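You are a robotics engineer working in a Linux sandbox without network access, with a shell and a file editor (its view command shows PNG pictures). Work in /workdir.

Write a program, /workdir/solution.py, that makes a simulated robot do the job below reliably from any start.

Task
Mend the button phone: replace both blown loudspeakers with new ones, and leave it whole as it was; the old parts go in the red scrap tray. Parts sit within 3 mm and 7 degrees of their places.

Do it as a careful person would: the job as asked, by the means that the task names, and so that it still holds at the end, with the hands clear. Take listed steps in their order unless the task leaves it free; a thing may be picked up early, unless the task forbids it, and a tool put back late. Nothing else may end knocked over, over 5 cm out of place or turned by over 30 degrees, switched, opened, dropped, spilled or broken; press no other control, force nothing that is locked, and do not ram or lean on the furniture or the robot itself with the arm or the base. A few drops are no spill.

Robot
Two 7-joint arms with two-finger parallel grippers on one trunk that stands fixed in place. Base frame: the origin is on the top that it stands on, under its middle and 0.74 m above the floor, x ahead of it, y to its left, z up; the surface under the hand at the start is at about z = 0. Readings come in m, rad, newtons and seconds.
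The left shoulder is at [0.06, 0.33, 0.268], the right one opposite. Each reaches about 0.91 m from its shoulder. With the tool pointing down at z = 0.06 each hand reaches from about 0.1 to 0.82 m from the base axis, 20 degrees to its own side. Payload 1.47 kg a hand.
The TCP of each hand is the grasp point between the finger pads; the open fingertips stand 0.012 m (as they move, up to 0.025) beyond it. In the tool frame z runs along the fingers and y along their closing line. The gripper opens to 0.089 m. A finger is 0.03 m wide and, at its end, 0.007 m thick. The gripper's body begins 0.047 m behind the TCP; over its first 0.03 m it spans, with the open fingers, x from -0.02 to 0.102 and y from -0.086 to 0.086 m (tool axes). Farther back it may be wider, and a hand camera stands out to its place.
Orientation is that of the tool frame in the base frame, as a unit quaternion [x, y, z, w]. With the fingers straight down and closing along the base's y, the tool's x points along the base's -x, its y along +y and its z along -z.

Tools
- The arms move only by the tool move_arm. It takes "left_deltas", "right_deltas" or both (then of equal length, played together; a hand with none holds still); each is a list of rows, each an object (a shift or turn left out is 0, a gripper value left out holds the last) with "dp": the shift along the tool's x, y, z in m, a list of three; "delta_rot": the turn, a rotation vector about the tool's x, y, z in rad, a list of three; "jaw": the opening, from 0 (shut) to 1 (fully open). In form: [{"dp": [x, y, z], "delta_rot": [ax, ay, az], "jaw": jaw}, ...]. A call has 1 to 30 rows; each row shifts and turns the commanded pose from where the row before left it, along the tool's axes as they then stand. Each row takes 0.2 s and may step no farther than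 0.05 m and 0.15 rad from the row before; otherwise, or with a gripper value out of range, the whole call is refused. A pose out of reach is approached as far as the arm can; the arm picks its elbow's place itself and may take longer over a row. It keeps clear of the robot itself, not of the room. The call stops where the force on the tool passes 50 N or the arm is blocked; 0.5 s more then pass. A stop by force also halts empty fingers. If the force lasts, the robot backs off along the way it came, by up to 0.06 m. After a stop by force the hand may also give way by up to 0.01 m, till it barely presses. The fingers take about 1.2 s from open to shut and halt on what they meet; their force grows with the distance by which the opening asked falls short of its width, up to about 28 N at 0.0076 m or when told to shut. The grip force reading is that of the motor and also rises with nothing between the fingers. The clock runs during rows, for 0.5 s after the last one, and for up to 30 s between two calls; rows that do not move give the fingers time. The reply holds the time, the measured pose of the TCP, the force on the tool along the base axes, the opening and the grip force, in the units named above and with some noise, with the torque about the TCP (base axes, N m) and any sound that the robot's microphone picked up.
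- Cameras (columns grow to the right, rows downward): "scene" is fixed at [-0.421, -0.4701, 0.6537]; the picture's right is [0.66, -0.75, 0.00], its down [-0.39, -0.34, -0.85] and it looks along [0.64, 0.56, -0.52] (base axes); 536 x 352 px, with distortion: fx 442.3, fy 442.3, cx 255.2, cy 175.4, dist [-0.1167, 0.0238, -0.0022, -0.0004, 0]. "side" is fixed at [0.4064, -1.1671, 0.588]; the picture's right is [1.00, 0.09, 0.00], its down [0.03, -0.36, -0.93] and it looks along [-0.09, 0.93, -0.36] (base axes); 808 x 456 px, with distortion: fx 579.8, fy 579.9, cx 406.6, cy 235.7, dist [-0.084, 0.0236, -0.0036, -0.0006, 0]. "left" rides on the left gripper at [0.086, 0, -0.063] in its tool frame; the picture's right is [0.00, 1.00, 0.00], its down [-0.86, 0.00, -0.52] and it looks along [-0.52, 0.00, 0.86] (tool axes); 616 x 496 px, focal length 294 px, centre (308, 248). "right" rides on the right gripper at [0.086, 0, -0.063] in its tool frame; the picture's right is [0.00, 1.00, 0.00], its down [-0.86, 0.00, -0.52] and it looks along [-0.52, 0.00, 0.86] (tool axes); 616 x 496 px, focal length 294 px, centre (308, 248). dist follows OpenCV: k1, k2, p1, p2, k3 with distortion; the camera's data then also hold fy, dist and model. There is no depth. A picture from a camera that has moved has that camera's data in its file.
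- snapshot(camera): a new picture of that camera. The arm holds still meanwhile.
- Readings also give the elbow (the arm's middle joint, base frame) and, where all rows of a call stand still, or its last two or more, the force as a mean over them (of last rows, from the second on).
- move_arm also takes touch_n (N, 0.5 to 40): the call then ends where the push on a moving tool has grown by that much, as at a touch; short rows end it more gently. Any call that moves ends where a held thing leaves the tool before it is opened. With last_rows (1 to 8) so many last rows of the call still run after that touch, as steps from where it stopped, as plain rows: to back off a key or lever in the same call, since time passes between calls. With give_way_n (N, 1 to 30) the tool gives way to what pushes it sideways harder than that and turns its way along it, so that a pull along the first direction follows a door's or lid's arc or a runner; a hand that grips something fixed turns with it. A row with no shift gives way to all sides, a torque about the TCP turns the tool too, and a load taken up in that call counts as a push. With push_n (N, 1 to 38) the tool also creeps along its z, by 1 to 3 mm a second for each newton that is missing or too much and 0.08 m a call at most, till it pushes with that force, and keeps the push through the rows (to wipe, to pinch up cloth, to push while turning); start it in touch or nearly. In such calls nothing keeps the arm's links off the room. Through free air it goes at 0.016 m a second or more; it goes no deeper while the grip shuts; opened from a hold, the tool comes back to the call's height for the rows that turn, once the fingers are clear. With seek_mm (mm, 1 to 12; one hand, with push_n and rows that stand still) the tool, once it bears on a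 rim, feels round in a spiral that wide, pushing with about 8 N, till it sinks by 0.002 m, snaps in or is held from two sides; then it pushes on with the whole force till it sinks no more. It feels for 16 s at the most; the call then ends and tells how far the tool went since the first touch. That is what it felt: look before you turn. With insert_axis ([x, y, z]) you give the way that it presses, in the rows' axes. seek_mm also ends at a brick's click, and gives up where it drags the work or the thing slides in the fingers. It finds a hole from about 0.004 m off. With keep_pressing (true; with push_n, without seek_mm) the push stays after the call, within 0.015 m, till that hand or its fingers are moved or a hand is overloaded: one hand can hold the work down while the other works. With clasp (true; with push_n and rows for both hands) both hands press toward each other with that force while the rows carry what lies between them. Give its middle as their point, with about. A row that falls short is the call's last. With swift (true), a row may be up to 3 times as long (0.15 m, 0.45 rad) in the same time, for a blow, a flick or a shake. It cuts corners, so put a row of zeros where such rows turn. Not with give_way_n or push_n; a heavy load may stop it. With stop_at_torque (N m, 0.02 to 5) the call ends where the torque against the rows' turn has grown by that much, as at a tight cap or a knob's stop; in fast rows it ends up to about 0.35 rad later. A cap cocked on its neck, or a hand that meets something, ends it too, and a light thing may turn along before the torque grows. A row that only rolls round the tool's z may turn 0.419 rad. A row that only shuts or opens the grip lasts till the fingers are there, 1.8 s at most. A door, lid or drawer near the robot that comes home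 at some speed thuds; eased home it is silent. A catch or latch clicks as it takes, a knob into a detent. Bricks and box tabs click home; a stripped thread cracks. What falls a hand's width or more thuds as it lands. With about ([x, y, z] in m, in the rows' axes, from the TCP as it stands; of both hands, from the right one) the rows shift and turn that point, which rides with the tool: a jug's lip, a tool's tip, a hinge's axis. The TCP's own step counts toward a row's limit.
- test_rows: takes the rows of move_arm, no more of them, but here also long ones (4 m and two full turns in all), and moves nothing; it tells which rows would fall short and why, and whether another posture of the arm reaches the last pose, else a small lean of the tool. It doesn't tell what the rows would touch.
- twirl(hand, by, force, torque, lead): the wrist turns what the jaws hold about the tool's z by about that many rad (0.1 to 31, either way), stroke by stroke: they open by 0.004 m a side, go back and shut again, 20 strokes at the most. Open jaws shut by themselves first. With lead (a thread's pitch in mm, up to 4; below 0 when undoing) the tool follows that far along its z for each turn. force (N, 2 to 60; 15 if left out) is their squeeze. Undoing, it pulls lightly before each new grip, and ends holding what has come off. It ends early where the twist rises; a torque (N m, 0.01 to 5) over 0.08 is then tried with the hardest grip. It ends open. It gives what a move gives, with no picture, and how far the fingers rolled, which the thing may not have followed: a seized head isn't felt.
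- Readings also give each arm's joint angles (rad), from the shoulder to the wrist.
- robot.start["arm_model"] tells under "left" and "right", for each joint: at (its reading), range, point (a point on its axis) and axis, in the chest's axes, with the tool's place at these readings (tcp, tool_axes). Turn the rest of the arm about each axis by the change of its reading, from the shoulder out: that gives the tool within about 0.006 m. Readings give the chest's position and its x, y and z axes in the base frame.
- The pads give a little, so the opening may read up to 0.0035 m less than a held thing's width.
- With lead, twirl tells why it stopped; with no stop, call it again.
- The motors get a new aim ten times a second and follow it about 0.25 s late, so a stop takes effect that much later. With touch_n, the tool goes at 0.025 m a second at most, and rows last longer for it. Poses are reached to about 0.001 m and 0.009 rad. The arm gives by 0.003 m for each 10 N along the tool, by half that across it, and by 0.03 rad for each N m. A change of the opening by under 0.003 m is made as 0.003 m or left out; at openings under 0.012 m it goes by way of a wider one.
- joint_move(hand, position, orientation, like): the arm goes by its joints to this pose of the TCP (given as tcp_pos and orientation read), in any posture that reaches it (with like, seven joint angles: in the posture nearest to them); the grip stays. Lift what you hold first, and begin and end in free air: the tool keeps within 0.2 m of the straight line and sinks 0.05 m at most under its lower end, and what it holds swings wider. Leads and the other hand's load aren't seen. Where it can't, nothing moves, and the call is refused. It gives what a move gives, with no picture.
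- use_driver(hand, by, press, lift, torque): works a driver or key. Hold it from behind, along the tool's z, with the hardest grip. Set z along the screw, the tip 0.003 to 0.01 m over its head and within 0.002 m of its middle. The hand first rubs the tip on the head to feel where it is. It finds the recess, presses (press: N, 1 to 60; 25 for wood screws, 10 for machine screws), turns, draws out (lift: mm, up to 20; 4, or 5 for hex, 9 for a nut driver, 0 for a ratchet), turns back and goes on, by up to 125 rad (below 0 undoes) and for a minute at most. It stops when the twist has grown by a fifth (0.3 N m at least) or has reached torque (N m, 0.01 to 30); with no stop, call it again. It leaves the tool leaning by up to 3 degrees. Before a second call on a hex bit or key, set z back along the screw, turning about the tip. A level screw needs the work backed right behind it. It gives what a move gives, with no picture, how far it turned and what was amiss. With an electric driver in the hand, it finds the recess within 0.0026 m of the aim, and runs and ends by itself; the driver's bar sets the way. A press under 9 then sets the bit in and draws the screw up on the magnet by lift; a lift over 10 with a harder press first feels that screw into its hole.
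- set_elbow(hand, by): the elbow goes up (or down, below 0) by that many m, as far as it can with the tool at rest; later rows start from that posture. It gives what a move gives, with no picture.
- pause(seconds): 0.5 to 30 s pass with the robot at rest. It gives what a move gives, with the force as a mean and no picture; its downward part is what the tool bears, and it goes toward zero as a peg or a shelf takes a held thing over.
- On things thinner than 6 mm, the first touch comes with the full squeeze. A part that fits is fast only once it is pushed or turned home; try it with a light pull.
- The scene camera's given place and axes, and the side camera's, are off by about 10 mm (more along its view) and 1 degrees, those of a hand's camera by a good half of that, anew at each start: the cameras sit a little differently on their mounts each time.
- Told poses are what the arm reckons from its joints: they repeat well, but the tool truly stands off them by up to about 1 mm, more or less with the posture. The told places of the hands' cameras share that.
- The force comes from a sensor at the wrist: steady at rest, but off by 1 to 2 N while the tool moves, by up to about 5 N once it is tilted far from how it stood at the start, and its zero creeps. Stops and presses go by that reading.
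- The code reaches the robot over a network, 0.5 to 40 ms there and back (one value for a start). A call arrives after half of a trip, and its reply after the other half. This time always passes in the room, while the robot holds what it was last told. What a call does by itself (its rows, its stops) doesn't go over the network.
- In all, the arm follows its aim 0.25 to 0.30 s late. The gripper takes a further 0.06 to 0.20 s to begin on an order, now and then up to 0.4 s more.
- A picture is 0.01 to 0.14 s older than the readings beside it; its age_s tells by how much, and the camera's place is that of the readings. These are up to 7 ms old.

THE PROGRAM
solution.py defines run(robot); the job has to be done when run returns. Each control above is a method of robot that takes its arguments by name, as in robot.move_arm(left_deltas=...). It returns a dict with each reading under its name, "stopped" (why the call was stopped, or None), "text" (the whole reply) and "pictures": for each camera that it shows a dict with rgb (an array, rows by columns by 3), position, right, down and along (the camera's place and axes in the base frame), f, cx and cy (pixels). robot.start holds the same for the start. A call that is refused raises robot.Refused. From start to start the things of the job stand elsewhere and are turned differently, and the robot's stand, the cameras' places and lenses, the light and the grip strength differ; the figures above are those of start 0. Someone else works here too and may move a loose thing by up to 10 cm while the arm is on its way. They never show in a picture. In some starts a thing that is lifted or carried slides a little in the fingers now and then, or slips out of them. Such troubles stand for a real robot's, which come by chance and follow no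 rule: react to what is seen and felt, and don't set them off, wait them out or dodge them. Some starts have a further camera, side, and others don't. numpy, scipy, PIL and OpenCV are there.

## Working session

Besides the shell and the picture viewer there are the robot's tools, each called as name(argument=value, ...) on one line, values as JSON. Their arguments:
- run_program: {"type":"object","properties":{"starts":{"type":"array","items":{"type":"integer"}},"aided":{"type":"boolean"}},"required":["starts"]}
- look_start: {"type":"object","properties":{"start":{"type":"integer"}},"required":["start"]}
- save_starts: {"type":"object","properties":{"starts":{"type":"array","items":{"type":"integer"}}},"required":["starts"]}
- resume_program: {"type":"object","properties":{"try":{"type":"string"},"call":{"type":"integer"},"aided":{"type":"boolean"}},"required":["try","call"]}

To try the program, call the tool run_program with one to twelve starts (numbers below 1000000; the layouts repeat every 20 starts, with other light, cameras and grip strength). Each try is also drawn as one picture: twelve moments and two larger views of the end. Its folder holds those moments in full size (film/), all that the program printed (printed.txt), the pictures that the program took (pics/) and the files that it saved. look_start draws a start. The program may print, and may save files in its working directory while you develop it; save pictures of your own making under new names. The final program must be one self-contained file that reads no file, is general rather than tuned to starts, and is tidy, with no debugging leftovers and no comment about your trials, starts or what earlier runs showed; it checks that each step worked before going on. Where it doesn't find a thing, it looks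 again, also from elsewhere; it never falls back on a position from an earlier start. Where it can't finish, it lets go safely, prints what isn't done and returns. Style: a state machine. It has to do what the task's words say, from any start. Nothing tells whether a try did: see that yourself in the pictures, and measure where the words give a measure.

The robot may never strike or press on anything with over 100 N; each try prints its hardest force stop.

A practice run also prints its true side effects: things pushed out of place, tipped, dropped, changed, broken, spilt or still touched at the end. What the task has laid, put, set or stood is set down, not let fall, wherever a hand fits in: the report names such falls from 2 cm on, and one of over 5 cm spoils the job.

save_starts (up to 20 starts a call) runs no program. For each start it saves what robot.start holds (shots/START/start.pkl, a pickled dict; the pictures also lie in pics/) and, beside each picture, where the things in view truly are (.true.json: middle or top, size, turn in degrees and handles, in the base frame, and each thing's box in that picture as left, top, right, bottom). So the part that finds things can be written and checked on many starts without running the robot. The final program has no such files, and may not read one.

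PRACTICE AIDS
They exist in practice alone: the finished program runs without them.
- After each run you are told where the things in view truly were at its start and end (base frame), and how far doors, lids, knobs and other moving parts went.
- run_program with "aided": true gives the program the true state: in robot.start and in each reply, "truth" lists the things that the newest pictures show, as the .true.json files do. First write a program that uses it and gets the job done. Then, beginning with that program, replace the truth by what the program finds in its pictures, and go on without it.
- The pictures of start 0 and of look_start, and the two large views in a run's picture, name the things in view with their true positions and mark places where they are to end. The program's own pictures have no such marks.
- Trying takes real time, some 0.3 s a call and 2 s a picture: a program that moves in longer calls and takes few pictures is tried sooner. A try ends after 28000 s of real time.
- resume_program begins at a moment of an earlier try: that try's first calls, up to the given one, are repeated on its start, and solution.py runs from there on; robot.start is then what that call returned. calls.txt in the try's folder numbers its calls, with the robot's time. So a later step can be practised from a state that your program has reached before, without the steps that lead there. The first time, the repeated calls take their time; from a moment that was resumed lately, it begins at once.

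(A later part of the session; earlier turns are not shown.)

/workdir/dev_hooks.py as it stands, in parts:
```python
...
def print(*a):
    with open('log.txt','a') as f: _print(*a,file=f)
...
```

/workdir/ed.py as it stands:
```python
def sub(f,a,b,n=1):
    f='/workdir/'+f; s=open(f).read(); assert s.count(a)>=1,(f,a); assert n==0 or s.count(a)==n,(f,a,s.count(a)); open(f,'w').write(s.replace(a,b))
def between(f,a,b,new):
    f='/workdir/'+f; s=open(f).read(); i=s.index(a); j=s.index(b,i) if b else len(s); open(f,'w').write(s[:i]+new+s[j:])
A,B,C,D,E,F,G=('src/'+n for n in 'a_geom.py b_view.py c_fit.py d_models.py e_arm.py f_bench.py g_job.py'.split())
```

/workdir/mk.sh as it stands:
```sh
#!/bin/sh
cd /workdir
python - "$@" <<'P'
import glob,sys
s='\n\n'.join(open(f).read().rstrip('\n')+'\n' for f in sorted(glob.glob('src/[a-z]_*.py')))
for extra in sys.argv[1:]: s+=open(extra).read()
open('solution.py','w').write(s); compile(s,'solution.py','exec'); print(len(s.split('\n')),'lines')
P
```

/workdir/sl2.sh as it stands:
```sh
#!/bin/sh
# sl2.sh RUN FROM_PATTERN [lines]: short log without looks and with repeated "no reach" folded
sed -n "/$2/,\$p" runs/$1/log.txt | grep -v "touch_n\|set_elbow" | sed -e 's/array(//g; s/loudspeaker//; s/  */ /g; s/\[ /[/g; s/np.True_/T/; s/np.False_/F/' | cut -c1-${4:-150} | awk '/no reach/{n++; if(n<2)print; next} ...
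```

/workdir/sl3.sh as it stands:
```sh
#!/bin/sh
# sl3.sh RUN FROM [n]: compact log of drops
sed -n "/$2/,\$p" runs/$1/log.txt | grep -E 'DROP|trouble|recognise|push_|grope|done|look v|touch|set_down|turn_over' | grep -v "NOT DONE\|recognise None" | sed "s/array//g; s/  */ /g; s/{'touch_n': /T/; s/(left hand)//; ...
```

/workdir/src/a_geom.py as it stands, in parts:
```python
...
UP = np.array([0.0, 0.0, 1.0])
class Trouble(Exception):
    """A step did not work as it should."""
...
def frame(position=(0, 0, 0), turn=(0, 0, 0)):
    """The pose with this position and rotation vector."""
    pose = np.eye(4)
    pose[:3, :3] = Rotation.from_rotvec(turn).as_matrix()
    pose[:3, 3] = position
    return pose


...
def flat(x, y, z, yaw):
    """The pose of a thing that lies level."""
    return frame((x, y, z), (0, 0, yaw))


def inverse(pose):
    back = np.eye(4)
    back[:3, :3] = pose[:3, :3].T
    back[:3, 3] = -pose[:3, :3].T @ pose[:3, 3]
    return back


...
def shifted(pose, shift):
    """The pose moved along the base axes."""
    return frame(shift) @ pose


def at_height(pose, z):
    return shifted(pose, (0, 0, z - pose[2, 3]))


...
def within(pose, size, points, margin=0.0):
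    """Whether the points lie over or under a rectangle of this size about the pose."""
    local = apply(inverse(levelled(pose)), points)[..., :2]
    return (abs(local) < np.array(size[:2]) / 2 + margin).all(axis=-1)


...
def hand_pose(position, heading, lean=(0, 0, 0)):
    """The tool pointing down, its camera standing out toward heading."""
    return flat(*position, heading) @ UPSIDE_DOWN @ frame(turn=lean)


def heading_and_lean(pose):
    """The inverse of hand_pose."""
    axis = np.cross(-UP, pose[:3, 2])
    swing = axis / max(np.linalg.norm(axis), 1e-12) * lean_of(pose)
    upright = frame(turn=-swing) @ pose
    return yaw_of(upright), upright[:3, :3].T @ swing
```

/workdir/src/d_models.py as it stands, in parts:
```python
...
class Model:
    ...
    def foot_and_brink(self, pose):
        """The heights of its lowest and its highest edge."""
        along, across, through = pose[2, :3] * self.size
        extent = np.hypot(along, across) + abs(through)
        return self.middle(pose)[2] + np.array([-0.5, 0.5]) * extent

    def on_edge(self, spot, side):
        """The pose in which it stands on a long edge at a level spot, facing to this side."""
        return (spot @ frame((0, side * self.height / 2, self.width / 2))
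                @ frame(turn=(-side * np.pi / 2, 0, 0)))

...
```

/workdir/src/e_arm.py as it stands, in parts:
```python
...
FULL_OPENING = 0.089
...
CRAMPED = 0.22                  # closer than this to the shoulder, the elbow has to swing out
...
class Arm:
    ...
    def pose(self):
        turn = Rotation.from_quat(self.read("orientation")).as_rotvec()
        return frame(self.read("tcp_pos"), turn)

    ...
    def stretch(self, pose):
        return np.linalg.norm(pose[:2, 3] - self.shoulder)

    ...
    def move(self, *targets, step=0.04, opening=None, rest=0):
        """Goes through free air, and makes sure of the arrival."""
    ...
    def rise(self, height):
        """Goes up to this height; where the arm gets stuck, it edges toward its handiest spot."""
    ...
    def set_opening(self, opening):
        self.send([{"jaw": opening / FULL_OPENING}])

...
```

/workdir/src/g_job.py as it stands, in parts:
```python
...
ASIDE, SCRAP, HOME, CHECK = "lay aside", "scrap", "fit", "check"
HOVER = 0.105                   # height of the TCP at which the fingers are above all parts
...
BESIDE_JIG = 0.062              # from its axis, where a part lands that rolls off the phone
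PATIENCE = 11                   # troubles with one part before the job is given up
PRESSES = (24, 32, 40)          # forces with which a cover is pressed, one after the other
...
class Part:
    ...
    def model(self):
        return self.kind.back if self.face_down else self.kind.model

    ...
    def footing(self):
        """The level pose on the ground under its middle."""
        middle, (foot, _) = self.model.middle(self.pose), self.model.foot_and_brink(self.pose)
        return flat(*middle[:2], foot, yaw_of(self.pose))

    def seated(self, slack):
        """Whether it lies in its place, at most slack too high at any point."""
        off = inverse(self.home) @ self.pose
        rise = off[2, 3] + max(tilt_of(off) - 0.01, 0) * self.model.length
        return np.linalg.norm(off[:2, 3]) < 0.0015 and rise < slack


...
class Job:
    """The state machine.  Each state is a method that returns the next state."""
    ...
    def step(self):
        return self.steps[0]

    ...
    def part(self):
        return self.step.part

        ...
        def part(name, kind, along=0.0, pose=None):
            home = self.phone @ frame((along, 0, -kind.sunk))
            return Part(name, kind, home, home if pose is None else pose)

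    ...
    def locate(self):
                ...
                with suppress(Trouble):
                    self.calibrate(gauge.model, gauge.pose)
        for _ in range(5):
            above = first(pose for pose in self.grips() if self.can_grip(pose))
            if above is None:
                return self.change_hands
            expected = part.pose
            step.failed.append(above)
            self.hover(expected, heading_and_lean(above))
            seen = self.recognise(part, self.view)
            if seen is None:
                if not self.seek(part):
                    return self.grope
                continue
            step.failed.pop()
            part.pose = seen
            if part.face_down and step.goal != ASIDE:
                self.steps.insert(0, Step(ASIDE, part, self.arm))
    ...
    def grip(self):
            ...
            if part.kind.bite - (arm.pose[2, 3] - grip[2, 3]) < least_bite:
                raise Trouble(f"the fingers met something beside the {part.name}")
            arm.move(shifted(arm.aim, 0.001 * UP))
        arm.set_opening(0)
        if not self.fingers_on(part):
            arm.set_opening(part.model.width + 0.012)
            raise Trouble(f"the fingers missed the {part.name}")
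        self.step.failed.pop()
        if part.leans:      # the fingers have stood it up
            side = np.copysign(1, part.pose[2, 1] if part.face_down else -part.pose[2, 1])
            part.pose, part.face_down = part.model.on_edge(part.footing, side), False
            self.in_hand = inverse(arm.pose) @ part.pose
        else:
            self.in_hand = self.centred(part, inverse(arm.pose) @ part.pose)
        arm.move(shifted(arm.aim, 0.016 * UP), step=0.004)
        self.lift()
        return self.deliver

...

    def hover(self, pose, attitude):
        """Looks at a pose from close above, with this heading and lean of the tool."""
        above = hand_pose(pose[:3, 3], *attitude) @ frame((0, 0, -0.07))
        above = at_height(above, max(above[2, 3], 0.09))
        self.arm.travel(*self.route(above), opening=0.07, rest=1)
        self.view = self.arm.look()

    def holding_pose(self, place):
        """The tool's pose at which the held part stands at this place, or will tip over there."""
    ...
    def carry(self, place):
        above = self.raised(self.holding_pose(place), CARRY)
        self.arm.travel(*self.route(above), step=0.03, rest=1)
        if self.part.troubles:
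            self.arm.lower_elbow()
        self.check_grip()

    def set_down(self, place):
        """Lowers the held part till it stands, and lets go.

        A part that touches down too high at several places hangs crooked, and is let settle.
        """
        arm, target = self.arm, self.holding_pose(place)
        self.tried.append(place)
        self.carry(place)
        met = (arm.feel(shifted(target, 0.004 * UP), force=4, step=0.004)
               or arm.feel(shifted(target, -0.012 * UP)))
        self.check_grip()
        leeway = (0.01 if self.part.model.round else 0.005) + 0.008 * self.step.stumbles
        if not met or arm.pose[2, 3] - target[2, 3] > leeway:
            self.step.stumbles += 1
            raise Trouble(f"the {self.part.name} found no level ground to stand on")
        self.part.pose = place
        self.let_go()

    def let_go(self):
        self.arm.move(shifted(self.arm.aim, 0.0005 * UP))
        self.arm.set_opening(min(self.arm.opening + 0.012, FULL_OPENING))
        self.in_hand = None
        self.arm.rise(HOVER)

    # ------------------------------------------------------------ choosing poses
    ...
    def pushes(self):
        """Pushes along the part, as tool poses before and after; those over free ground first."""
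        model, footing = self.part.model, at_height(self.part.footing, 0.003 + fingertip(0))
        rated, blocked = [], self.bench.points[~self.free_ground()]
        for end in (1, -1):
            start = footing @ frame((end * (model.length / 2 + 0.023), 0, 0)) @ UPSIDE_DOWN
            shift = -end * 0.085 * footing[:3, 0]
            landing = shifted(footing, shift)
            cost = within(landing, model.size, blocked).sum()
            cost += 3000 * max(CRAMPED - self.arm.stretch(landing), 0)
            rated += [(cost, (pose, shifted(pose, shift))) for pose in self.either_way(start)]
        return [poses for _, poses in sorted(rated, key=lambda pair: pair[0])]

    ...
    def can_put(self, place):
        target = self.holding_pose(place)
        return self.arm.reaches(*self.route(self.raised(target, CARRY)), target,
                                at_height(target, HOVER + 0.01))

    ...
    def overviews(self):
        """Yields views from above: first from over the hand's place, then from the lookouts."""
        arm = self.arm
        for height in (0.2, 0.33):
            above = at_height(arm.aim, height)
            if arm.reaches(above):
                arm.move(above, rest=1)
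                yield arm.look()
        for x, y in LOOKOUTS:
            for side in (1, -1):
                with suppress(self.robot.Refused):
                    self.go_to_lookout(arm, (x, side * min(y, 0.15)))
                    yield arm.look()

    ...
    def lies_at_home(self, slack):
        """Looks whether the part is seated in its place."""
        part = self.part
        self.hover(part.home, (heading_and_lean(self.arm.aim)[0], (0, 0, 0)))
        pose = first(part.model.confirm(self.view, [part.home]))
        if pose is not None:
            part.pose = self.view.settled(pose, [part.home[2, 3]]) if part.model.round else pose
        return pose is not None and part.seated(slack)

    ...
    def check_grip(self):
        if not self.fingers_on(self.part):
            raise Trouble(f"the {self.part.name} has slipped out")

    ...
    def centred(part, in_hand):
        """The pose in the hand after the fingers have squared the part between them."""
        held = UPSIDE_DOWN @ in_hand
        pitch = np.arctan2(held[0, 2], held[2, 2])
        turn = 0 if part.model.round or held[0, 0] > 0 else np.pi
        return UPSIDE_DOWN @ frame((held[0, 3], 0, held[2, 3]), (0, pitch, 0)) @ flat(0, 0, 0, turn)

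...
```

View /workdir/tmp/show.png

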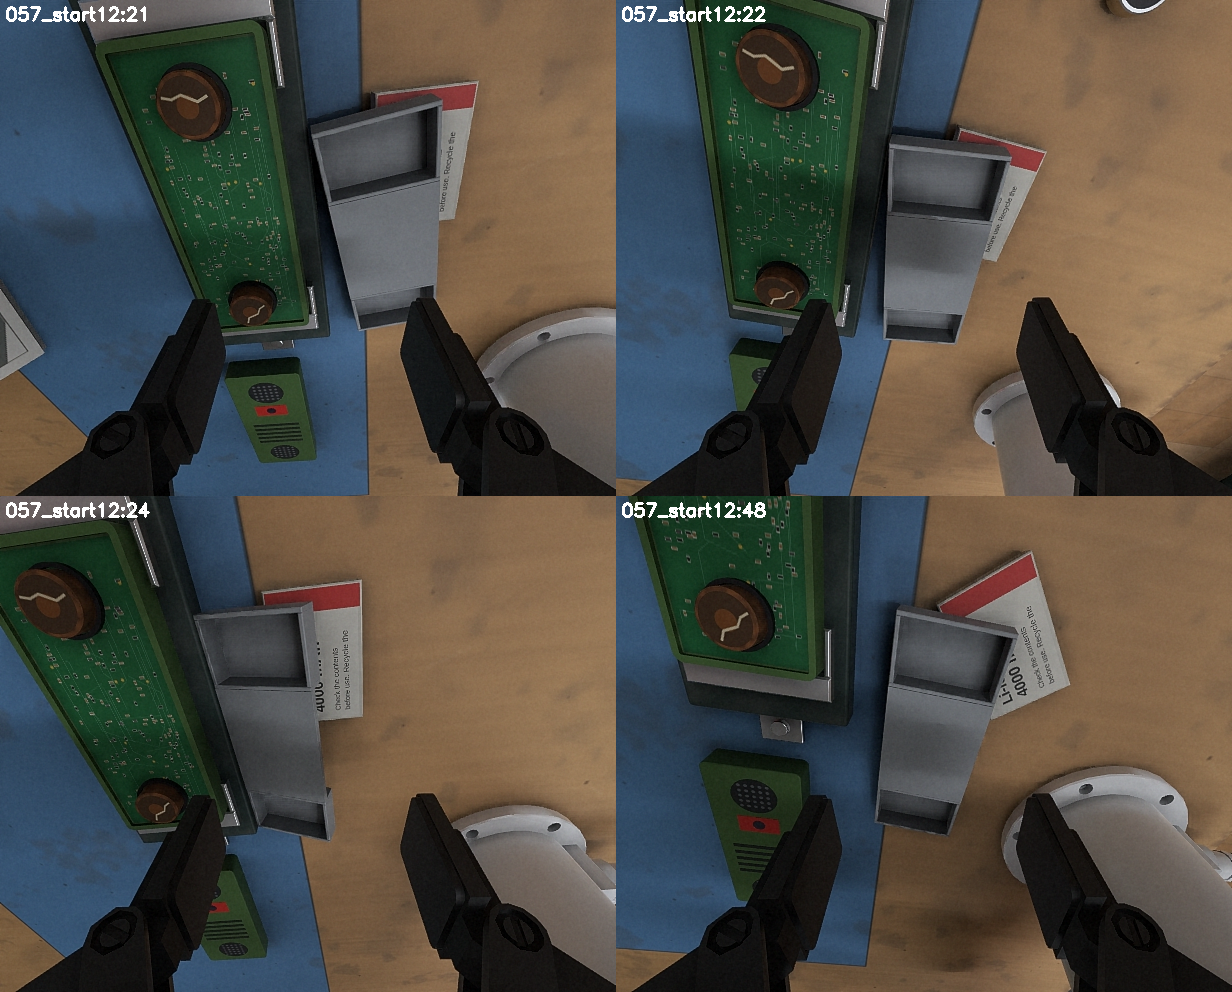

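```bash
cd /workdir; python - <<'P'
from ed import *
sub(G,"""            self.hover(expected, heading_and_lean(above))
""","""            heading, lean = heading_and_lean(above)
            self.hover(expected, heading, lean if part.model.round else (0, 0, 0))
""")
sub(G,'''    def hover(self, pose, attitude):
        """Looks at a pose from close above, with this heading and lean of the tool."""
        above = hand_pose(pose[:3, 3], *attitude) @ frame((0, 0, -0.07))
''','''    def hover(self, pose, heading, lean=(0, 0, 0)):
        """Looks at a pose from close above, with this heading and lean of the tool."""
        above = hand_pose(pose[:3, 3], heading, lean) @ frame((0, 0, -0.07))
''')
sub(G,"""        self.hover(part.home, (heading_and_lean(self.arm.aim)[0], (0, 0, 0)))
""","""        self.hover(part.home, heading_and_lean(self.arm.aim)[0])
""")
sub(G,"""        arm, target = self.arm, self.holding_pose(place)
        self.tried.append(place)""","""        part, arm, target = self.part, self.arm, self.holding_pose(place)
        self.tried.append(place)""")
sub(G,"""        leeway = (0.01 if self.part.model.round else 0.005) + 0.008 * self.step.stumbles
        if not met or arm.pose[2, 3] - target[2, 3] > leeway:
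            self.step.stumbles += 1
            raise Trouble(f"the {self.part.name} found no level ground to stand on")
        self.part.pose = place
""","""        leeway = 0.025 if part.leans else 0.01 if part.model.round else 0.005
        if not met or arm.pose[2, 3] - target[2, 3] > leeway + 0.008 * self.step.stumbles:
            self.step.stumbles += 1
            raise Trouble(f"the {part.name} found no level ground to stand on")
        part.pose = place
""")
P
cat > tmp/f3.py <<'P'

# experiment: let the layers fall beside the phone's axis
PATIENCE=8
_rng=np.random.default_rng()
DROPS={'back cover':int(_rng.random()<0.5),'battery':1,'inner cover':0}
_la=Job.lay_aside
def _drop(self):
    name=self.part.name
    if DROPS.get(name) and not self.part.face_down:
        DROPS[name]-=1
        off=_rng.choice([-1,1])*_rng.uniform(0.024,0.046); al=_rng.uniform(-0.03,0.03); yaw=_rng.normal()*0.1
        place=self.part.home@flat(al,off,0,yaw)
        if not self.can_put(place): return _la(self)
        print('DROP',name,round(al,3),round(off,3),round(yaw,2))
        self.carry(place); self.arm.set_opening(self.part.model.width+0.014); self.robot.pause(seconds=1)
        self.part.troubles=0
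        self.check_grip()
    return _la(self)
Job.lay_aside=_drop
_gm=Job.goal_is_met
Job.goal_is_met=lambda self: _gm(self) and self.step.goal!=ASIDE
_ns2=Job.next_step
def _stop(self):
    name=self.part.name; r=_ns2(self)
    return None if name=='battery' else r
Job.next_step=_stop
P
./mk.sh dev_hooks.py tmp/f3.py
```

```text
2083 lines
```

run_program(starts=[2,3,7,10,11,13,16,18], aided=true)

```text
start 2: the program ran to its end; ended at 298 s after 189 calls; force stops 1, the hardest at 50 N; side effects: none; picture: runs/058_start2/film.png
truly, at the start (base frame, m): new loudspeaker middle [0.177, 0.205, 0.005], turned -161.0 degrees; new loudspeaker middle [0.337, 0.189, 0.005], turned -98.0 degrees; button phone body middle [0.275, 0.16, 0.024], turned -90.0 degrees; green back cover middle [0.275, 0.16, 0.038], turned -90.0 degrees; red scrap tray top [0.275, -0.225, 0.004], turned -90.0 degrees; spares board middle [0.275, -0.06, 0.004], turned -90.0 degrees; button phone leaflet middle [0.507, 0.29, 0.133], turned -86.0 degrees; red scrap tray middle [0.275, -0.225, 0.013], turned -90.0 degrees
truly, at the end (base frame, m): new loudspeaker middle [0.177, 0.205, 0.005], turned -161.0 degrees; new loudspeaker middle [0.342, 0.188, 0.005], turned -95.0 degrees; thick phone battery middle [0.281, 0.331, 0.006], turned -90.0 degrees; button phone body middle [0.275, 0.16, 0.024], turned -90.0 degrees; grey inner cover middle [0.275, 0.16, 0.035], turned -90.0 degrees; green back cover middle [0.148, -0.058, 0.008], turned -106.0 degrees; red scrap tray top [0.275, -0.225, 0.004], turned -90.0 degrees; button phone leaflet middle [0.507, 0.29, 0.133], turned -86.0 degrees; spares board middle [0.276, -0.065, 0.004], turned -88.0 degrees
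real 872s; done 2; ['trouble: the back cover has slipped out', 'trouble: the left hand did not arrive', 'trouble: the left hand did not arrive', 'trouble: the battery has slipped out', 'trouble: the fingers met something beside the battery', 'trouble: the battery had to be pushed clear', 'trouble: the fingers met something beside the battery', 'trouble: the fingers met something beside the battery', 'trouble: the battery had to be pushed clear']

start 3: the program ran to its end; ended at 213 s after 124 calls; force stops 0; side effects: none; picture: runs/058_start3/film.png
truly, at the start (base frame, m): new loudspeaker middle [0.119, -0.209, 0.005], turned 42.0 degrees; new loudspeaker middle [0.332, -0.394, 0.005], turned -124.0 degrees; button phone body middle [0.223, -0.117, 0.024], turned -45.0 degrees; green back cover middle [0.223, -0.117, 0.038], turned -45.0 degrees; red scrap tray top [0.495, -0.389, 0.004], turned -45.0 degrees; button phone leaflet middle [0.413, -0.024, 0.133], turned -42.0 degrees; spares board middle [0.378, -0.272, 0.004], turned -45.0 degrees; red scrap tray middle [0.495, -0.389, 0.013], turned -45.0 degrees
truly, at the end (base frame, m): new loudspeaker middle [0.119, -0.209, 0.005], turned 42.0 degrees; new loudspeaker middle [0.332, -0.394, 0.005], turned -124.0 degrees; thick phone battery middle [0.28, -0.315, 0.006], turned -45.0 degrees; button phone body middle [0.223, -0.117, 0.024], turned -45.0 degrees; grey inner cover middle [0.223, -0.117, 0.035], turned -45.0 degrees; green back cover middle [0.304, -0.476, 0.008], turned -45.0 degrees; red scrap tray top [0.495, -0.389, 0.004], turned -45.0 degrees; spares board middle [0.378, -0.272, 0.004], turned -45.0 degrees; red scrap tray middle [0.495, -0.389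, 0.013], turned -45.0 degrees; button phone leaflet middle [0.413, -0.024, 0.133], turned -42.0 degrees
real 685s; done 2; ['trouble: the battery has slipped out']

start 7: the program ran to its end; ended at 261 s after 151 calls; force stops 0; side effects: none; picture: runs/058_start7/film.png
truly, at the start (base frame, m): new loudspeaker middle [0.102, 0.138, 0.005], turned -169.0 degrees; new loudspeaker middle [0.192, 0.139, 0.005], turned -70.0 degrees; button phone body middle [0.275, 0.16, 0.024], turned -90.0 degrees; green back cover middle [0.275, 0.16, 0.038], turned -90.0 degrees; red scrap tray top [0.275, -0.225, 0.004], turned -90.0 degrees; button phone leaflet middle [0.616, 0.135, 0.133], turned -100.0 degrees; spares board middle [0.275, -0.06, 0.004], turned -90.0 degrees; red scrap tray middle [0.275, -0.225, 0.013], turned -90.0 degrees
truly, at the end (base frame, m): new loudspeaker middle [0.102, 0.138, 0.005], turned -169.0 degrees; new loudspeaker middle [0.192, 0.139, 0.005], turned -70.0 degrees; thick phone battery middle [0.184, 0.06, 0.006], turned -91.0 degrees; button phone body middle [0.275, 0.16, 0.024], turned -90.0 degrees; grey inner cover middle [0.275, 0.16, 0.035], turned -90.0 degrees; green back cover middle [0.392, 0.161, 0.008], turned -85.0 degrees; red scrap tray top [0.271, -0.241, 0.004], turned -93.0 degrees; spares board middle [0.266, -0.097, 0.004], turned -105.0 degrees; red scrap tray middle [0.271, -0.241, 0.013], turned -93.0 degrees; button phone leaflet middle [0.616, 0.135, 0.133], turned -100.0 degrees; mug middle [0.69, -0.46, 0.048], turned 50.0 degrees
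real 776s; done 2; ['trouble: the battery has slipped out', 'trouble: the fingers met something beside the battery', 'trouble: the battery had to be pushed clear', 'trouble: the fingers met something beside the battery', 'trouble: the fingers met something beside the battery', 'trouble: the battery had to be pushed clear', 'trouble: stopped in row 5 (left hand): the held thing left the tool; the commanded pose is']

start 10: the program ran to its end; ended at 249 s after 140 calls; force stops 0; side effects: none; picture: runs/058_start10/film.png
truly, at the start (base frame, m): new loudspeaker middle [0.186, 0.137, 0.005], turned -75.0 degrees; new loudspeaker middle [0.151, 0.094, 0.005], turned 78.0 degrees; button phone body middle [0.275, 0.16, 0.024], turned -90.0 degrees; green back cover middle [0.275, 0.16, 0.038], turned -90.0 degrees; red scrap tray top [0.275, -0.225, 0.004], turned -90.0 degrees; button phone leaflet middle [0.511, 0.062, 0.133], turned -97.0 degrees; spares board middle [0.275, -0.06, 0.004], turned -90.0 degrees; red scrap tray middle [0.275, -0.225, 0.013], turned -90.0 degrees
truly, at the end (base frame, m): new loudspeaker middle [0.186, 0.137, 0.005], turned -75.0 degrees; new loudspeaker middle [0.151, 0.094, 0.005], turned 78.0 degrees; thick phone battery middle [0.281, 0.33, 0.006], turned -90.0 degrees; button phone body middle [0.275, 0.16, 0.024], turned -90.0 degrees; grey inner cover middle [0.275, 0.16, 0.035], turned -90.0 degrees; green back cover middle [0.168, -0.016, 0.008], turned -90.0 degrees; red scrap tray top [0.275, -0.225, 0.004], turned -90.0 degrees; button phone leaflet middle [0.511, 0.062, 0.133], turned -97.0 degrees; spares board middle [0.275, -0.06, 0.004], turned -90.0 degrees; mug middle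 [0.69, -0.46, 0.048], turned 50.0 degrees
real 759s; done 2; ['trouble: the battery has slipped out', 'trouble: the fingers met something beside the battery', 'trouble: the battery had to be pushed clear', 'trouble: the fingers met something beside the battery', 'trouble: the fingers met something beside the battery', 'trouble: the battery had to be pushed clear']

start 11: the program ran to its end; ended at 205 s after 118 calls; force stops 0; side effects: none; picture: runs/058_start11/film.png
truly, at the start (base frame, m): new loudspeaker middle [0.356, 0.199, 0.005], turned 13.0 degrees; new loudspeaker middle [0.323, -0.024, 0.013], turned -29.0 degrees; button phone body middle [0.275, 0.16, 0.024], turned -90.0 degrees; green back cover middle [0.275, 0.16, 0.038], turned -90.0 degrees; red scrap tray top [0.275, -0.225, 0.004], turned -90.0 degrees; spares board middle [0.287, -0.063, 0.004], turned -90.0 degrees; button phone leaflet middle [0.605, 0.138, 0.133], turned -107.0 degrees; red scrap tray middle [0.275, -0.225, 0.013], turned -90.0 degrees
truly, at the end (base frame, m): new loudspeaker middle [0.373, 0.209, 0.005], turned 12.0 degrees; new loudspeaker middle [0.323, -0.024, 0.013], turned -29.0 degrees; thick phone battery middle [0.364, 0.128, 0.006], turned -90.0 degrees; button phone body middle [0.275, 0.16, 0.024], turned -90.0 degrees; grey inner cover middle [0.275, 0.16, 0.035], turned -90.0 degrees; green back cover middle [0.176, 0.14, 0.008], turned -90.0 degrees; red scrap tray top [0.275, -0.225, 0.004], turned -90.0 degrees; spares board middle [0.287, -0.063, 0.004], turned -90.0 degrees; button phone leaflet middle [0.605, 0.138, 0.133], turned -107.0 degrees; red scrap tray middle [0.275, -0.225, 0.013], turned -90.0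 degrees; mug middle [0.69, -0.46, 0.048], turned 50.0 degrees
real 648s; done 2; ['trouble: the battery has slipped out']

start 13: the program ran to its end; ended at 273 s after 144 calls; force stops 0; side effects: none; picture: runs/058_start13/film.png
truly, at the start (base frame, m): new loudspeaker middle [0.391, -0.107, 0.005], turned 121.0 degrees; new loudspeaker middle [0.308, 0.01, 0.005], turned 41.0 degrees; button phone body middle [0.225, 0.11, 0.024], turned -90.0 degrees; green back cover middle [0.225, 0.11, 0.038], turned -90.0 degrees; red scrap tray top [0.225, -0.275, 0.004], turned -90.0 degrees; button phone leaflet middle [0.501, 0.225, 0.133], turned -79.0 degrees; spares board middle [0.225, -0.11, 0.004], turned -90.0 degrees; red scrap tray middle [0.225, -0.275, 0.013], turned -90.0 degrees
truly, at the end (base frame, m): new loudspeaker middle [0.391, -0.107, 0.005], turned 121.0 degrees; new loudspeaker middle [0.308, 0.01, 0.005], turned 41.0 degrees; thick phone battery middle [0.277, 0.28, 0.006], turned -90.0 degrees; button phone body middle [0.225, 0.11, 0.024], turned -90.0 degrees; grey inner cover middle [0.225, 0.11, 0.035], turned -90.0 degrees; green back cover middle [0.125, 0.116, 0.008], turned -90.0 degrees; red scrap tray top [0.225, -0.275, 0.004], turned -90.0 degrees; button phone leaflet middle [0.501, 0.225, 0.133], turned -79.0 degrees; spares board middle [0.225, -0.11, 0.004], turned -90.0 degrees; mug middle [0.64, -0.51, 0.048], turned 50.0 degrees
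real 838s; done 2; ['trouble: the battery has slipped out', 'trouble: the battery had to be pushed clear', 'trouble: the fingers met something beside the battery', 'trouble: the fingers met something beside the battery', 'trouble: the battery had to be pushed clear']

start 16: the program ran to its end; ended at 146 s after 112 calls; force stops 0; side effects: none; picture: runs/058_start16/film.png
truly, at the start (base frame, m): new loudspeaker middle [0.333, 0.015, 0.01], turned -157.0 degrees; new loudspeaker middle [0.353, -0.153, 0.005], turned 105.0 degrees; button phone body middle [0.175, 0.16, 0.024], turned -90.0 degrees; green back cover middle [0.175, 0.16, 0.038], turned -90.0 degrees; red scrap tray top [0.175, -0.225, 0.004], turned -90.0 degrees; button phone leaflet middle [0.426, 0.297, 0.133], turned -89.0 degrees; spares board middle [0.286, -0.017, 0.004], turned -60.0 degrees; red scrap tray middle [0.175, -0.225, 0.013], turned -90.0 degrees
truly, at the end (base frame, m): 
real 508s; done 1; ['trouble: the battery has slipped out', 'trouble: there is no room for the battery', 'trouble: there is no room for the battery', 'trouble: there is no room for the battery', 'trouble: there is no room for the battery', 'trouble: there is no room for the battery', 'trouble: there is no room for the battery', 'trouble: there is no room for the battery', 'trouble: there is no room for the battery', 'NOT DONE: lay aside the battery', 'NOT DONE: lay aside the inner cover', 'NOT DONE: scrap the blown loudspeaker']

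start 18: the program ran to its end; ended at 320 s after 161 calls; force stops 0; side effects: none; picture: runs/058_start18/film.png
truly, at the start (base frame, m): new loudspeaker middle [0.212, -0.064, 0.013], turned -59.0 degrees; new loudspeaker middle [0.047, 0.096, 0.005], turned 79.0 degrees; button phone body middle [0.225, 0.16, 0.024], turned -90.0 degrees; green back cover middle [0.225, 0.16, 0.038], turned -90.0 degrees; red scrap tray top [0.225, -0.225, 0.004], turned -90.0 degrees; button phone leaflet middle [0.547, 0.143, 0.133], turned -104.0 degrees; spares board middle [0.247, -0.045, 0.004], turned -78.0 degrees; red scrap tray middle [0.225, -0.225, 0.013], turned -90.0 degrees
truly, at the end (base frame, m): new loudspeaker middle [0.212, -0.064, 0.013], turned -59.0 degrees; new loudspeaker middle [0.047, 0.096, 0.005], turned 79.0 degrees; button phone body middle [0.225, 0.16, 0.024], turned -90.0 degrees; green back cover middle [0.475, 0.283, 0.008], turned -100.0 degrees; red scrap tray top [0.225, -0.225, 0.004], turned -90.0 degrees; spares board middle [0.247, -0.045, 0.004], turned -78.0 degrees; red scrap tray middle [0.225, -0.225, 0.013], turned -90.0 degrees; button phone leaflet middle [0.572, 0.135, 0.133], turned -109.0 degrees
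real 900s; done 0; ['trouble: the back cover has slipped out', 'trouble: the fingers met something beside the back cover', 'trouble: the fingers missed the back cover', 'trouble: the left hand cannot lay aside the back cover', 'trouble: the right hand cannot lay aside the back cover', 'trouble: the left hand cannot lay aside the back cover', 'trouble: the right hand cannot lay aside the back cover', 'trouble: the left hand cannot lay aside the back cover', 'trouble: the right hand cannot lay aside the back cover', 'NOT DONE: lay aside the back cover', 'NOT DONE: lay aside the battery', 'NOT DONE: lay aside the inner cover']
```

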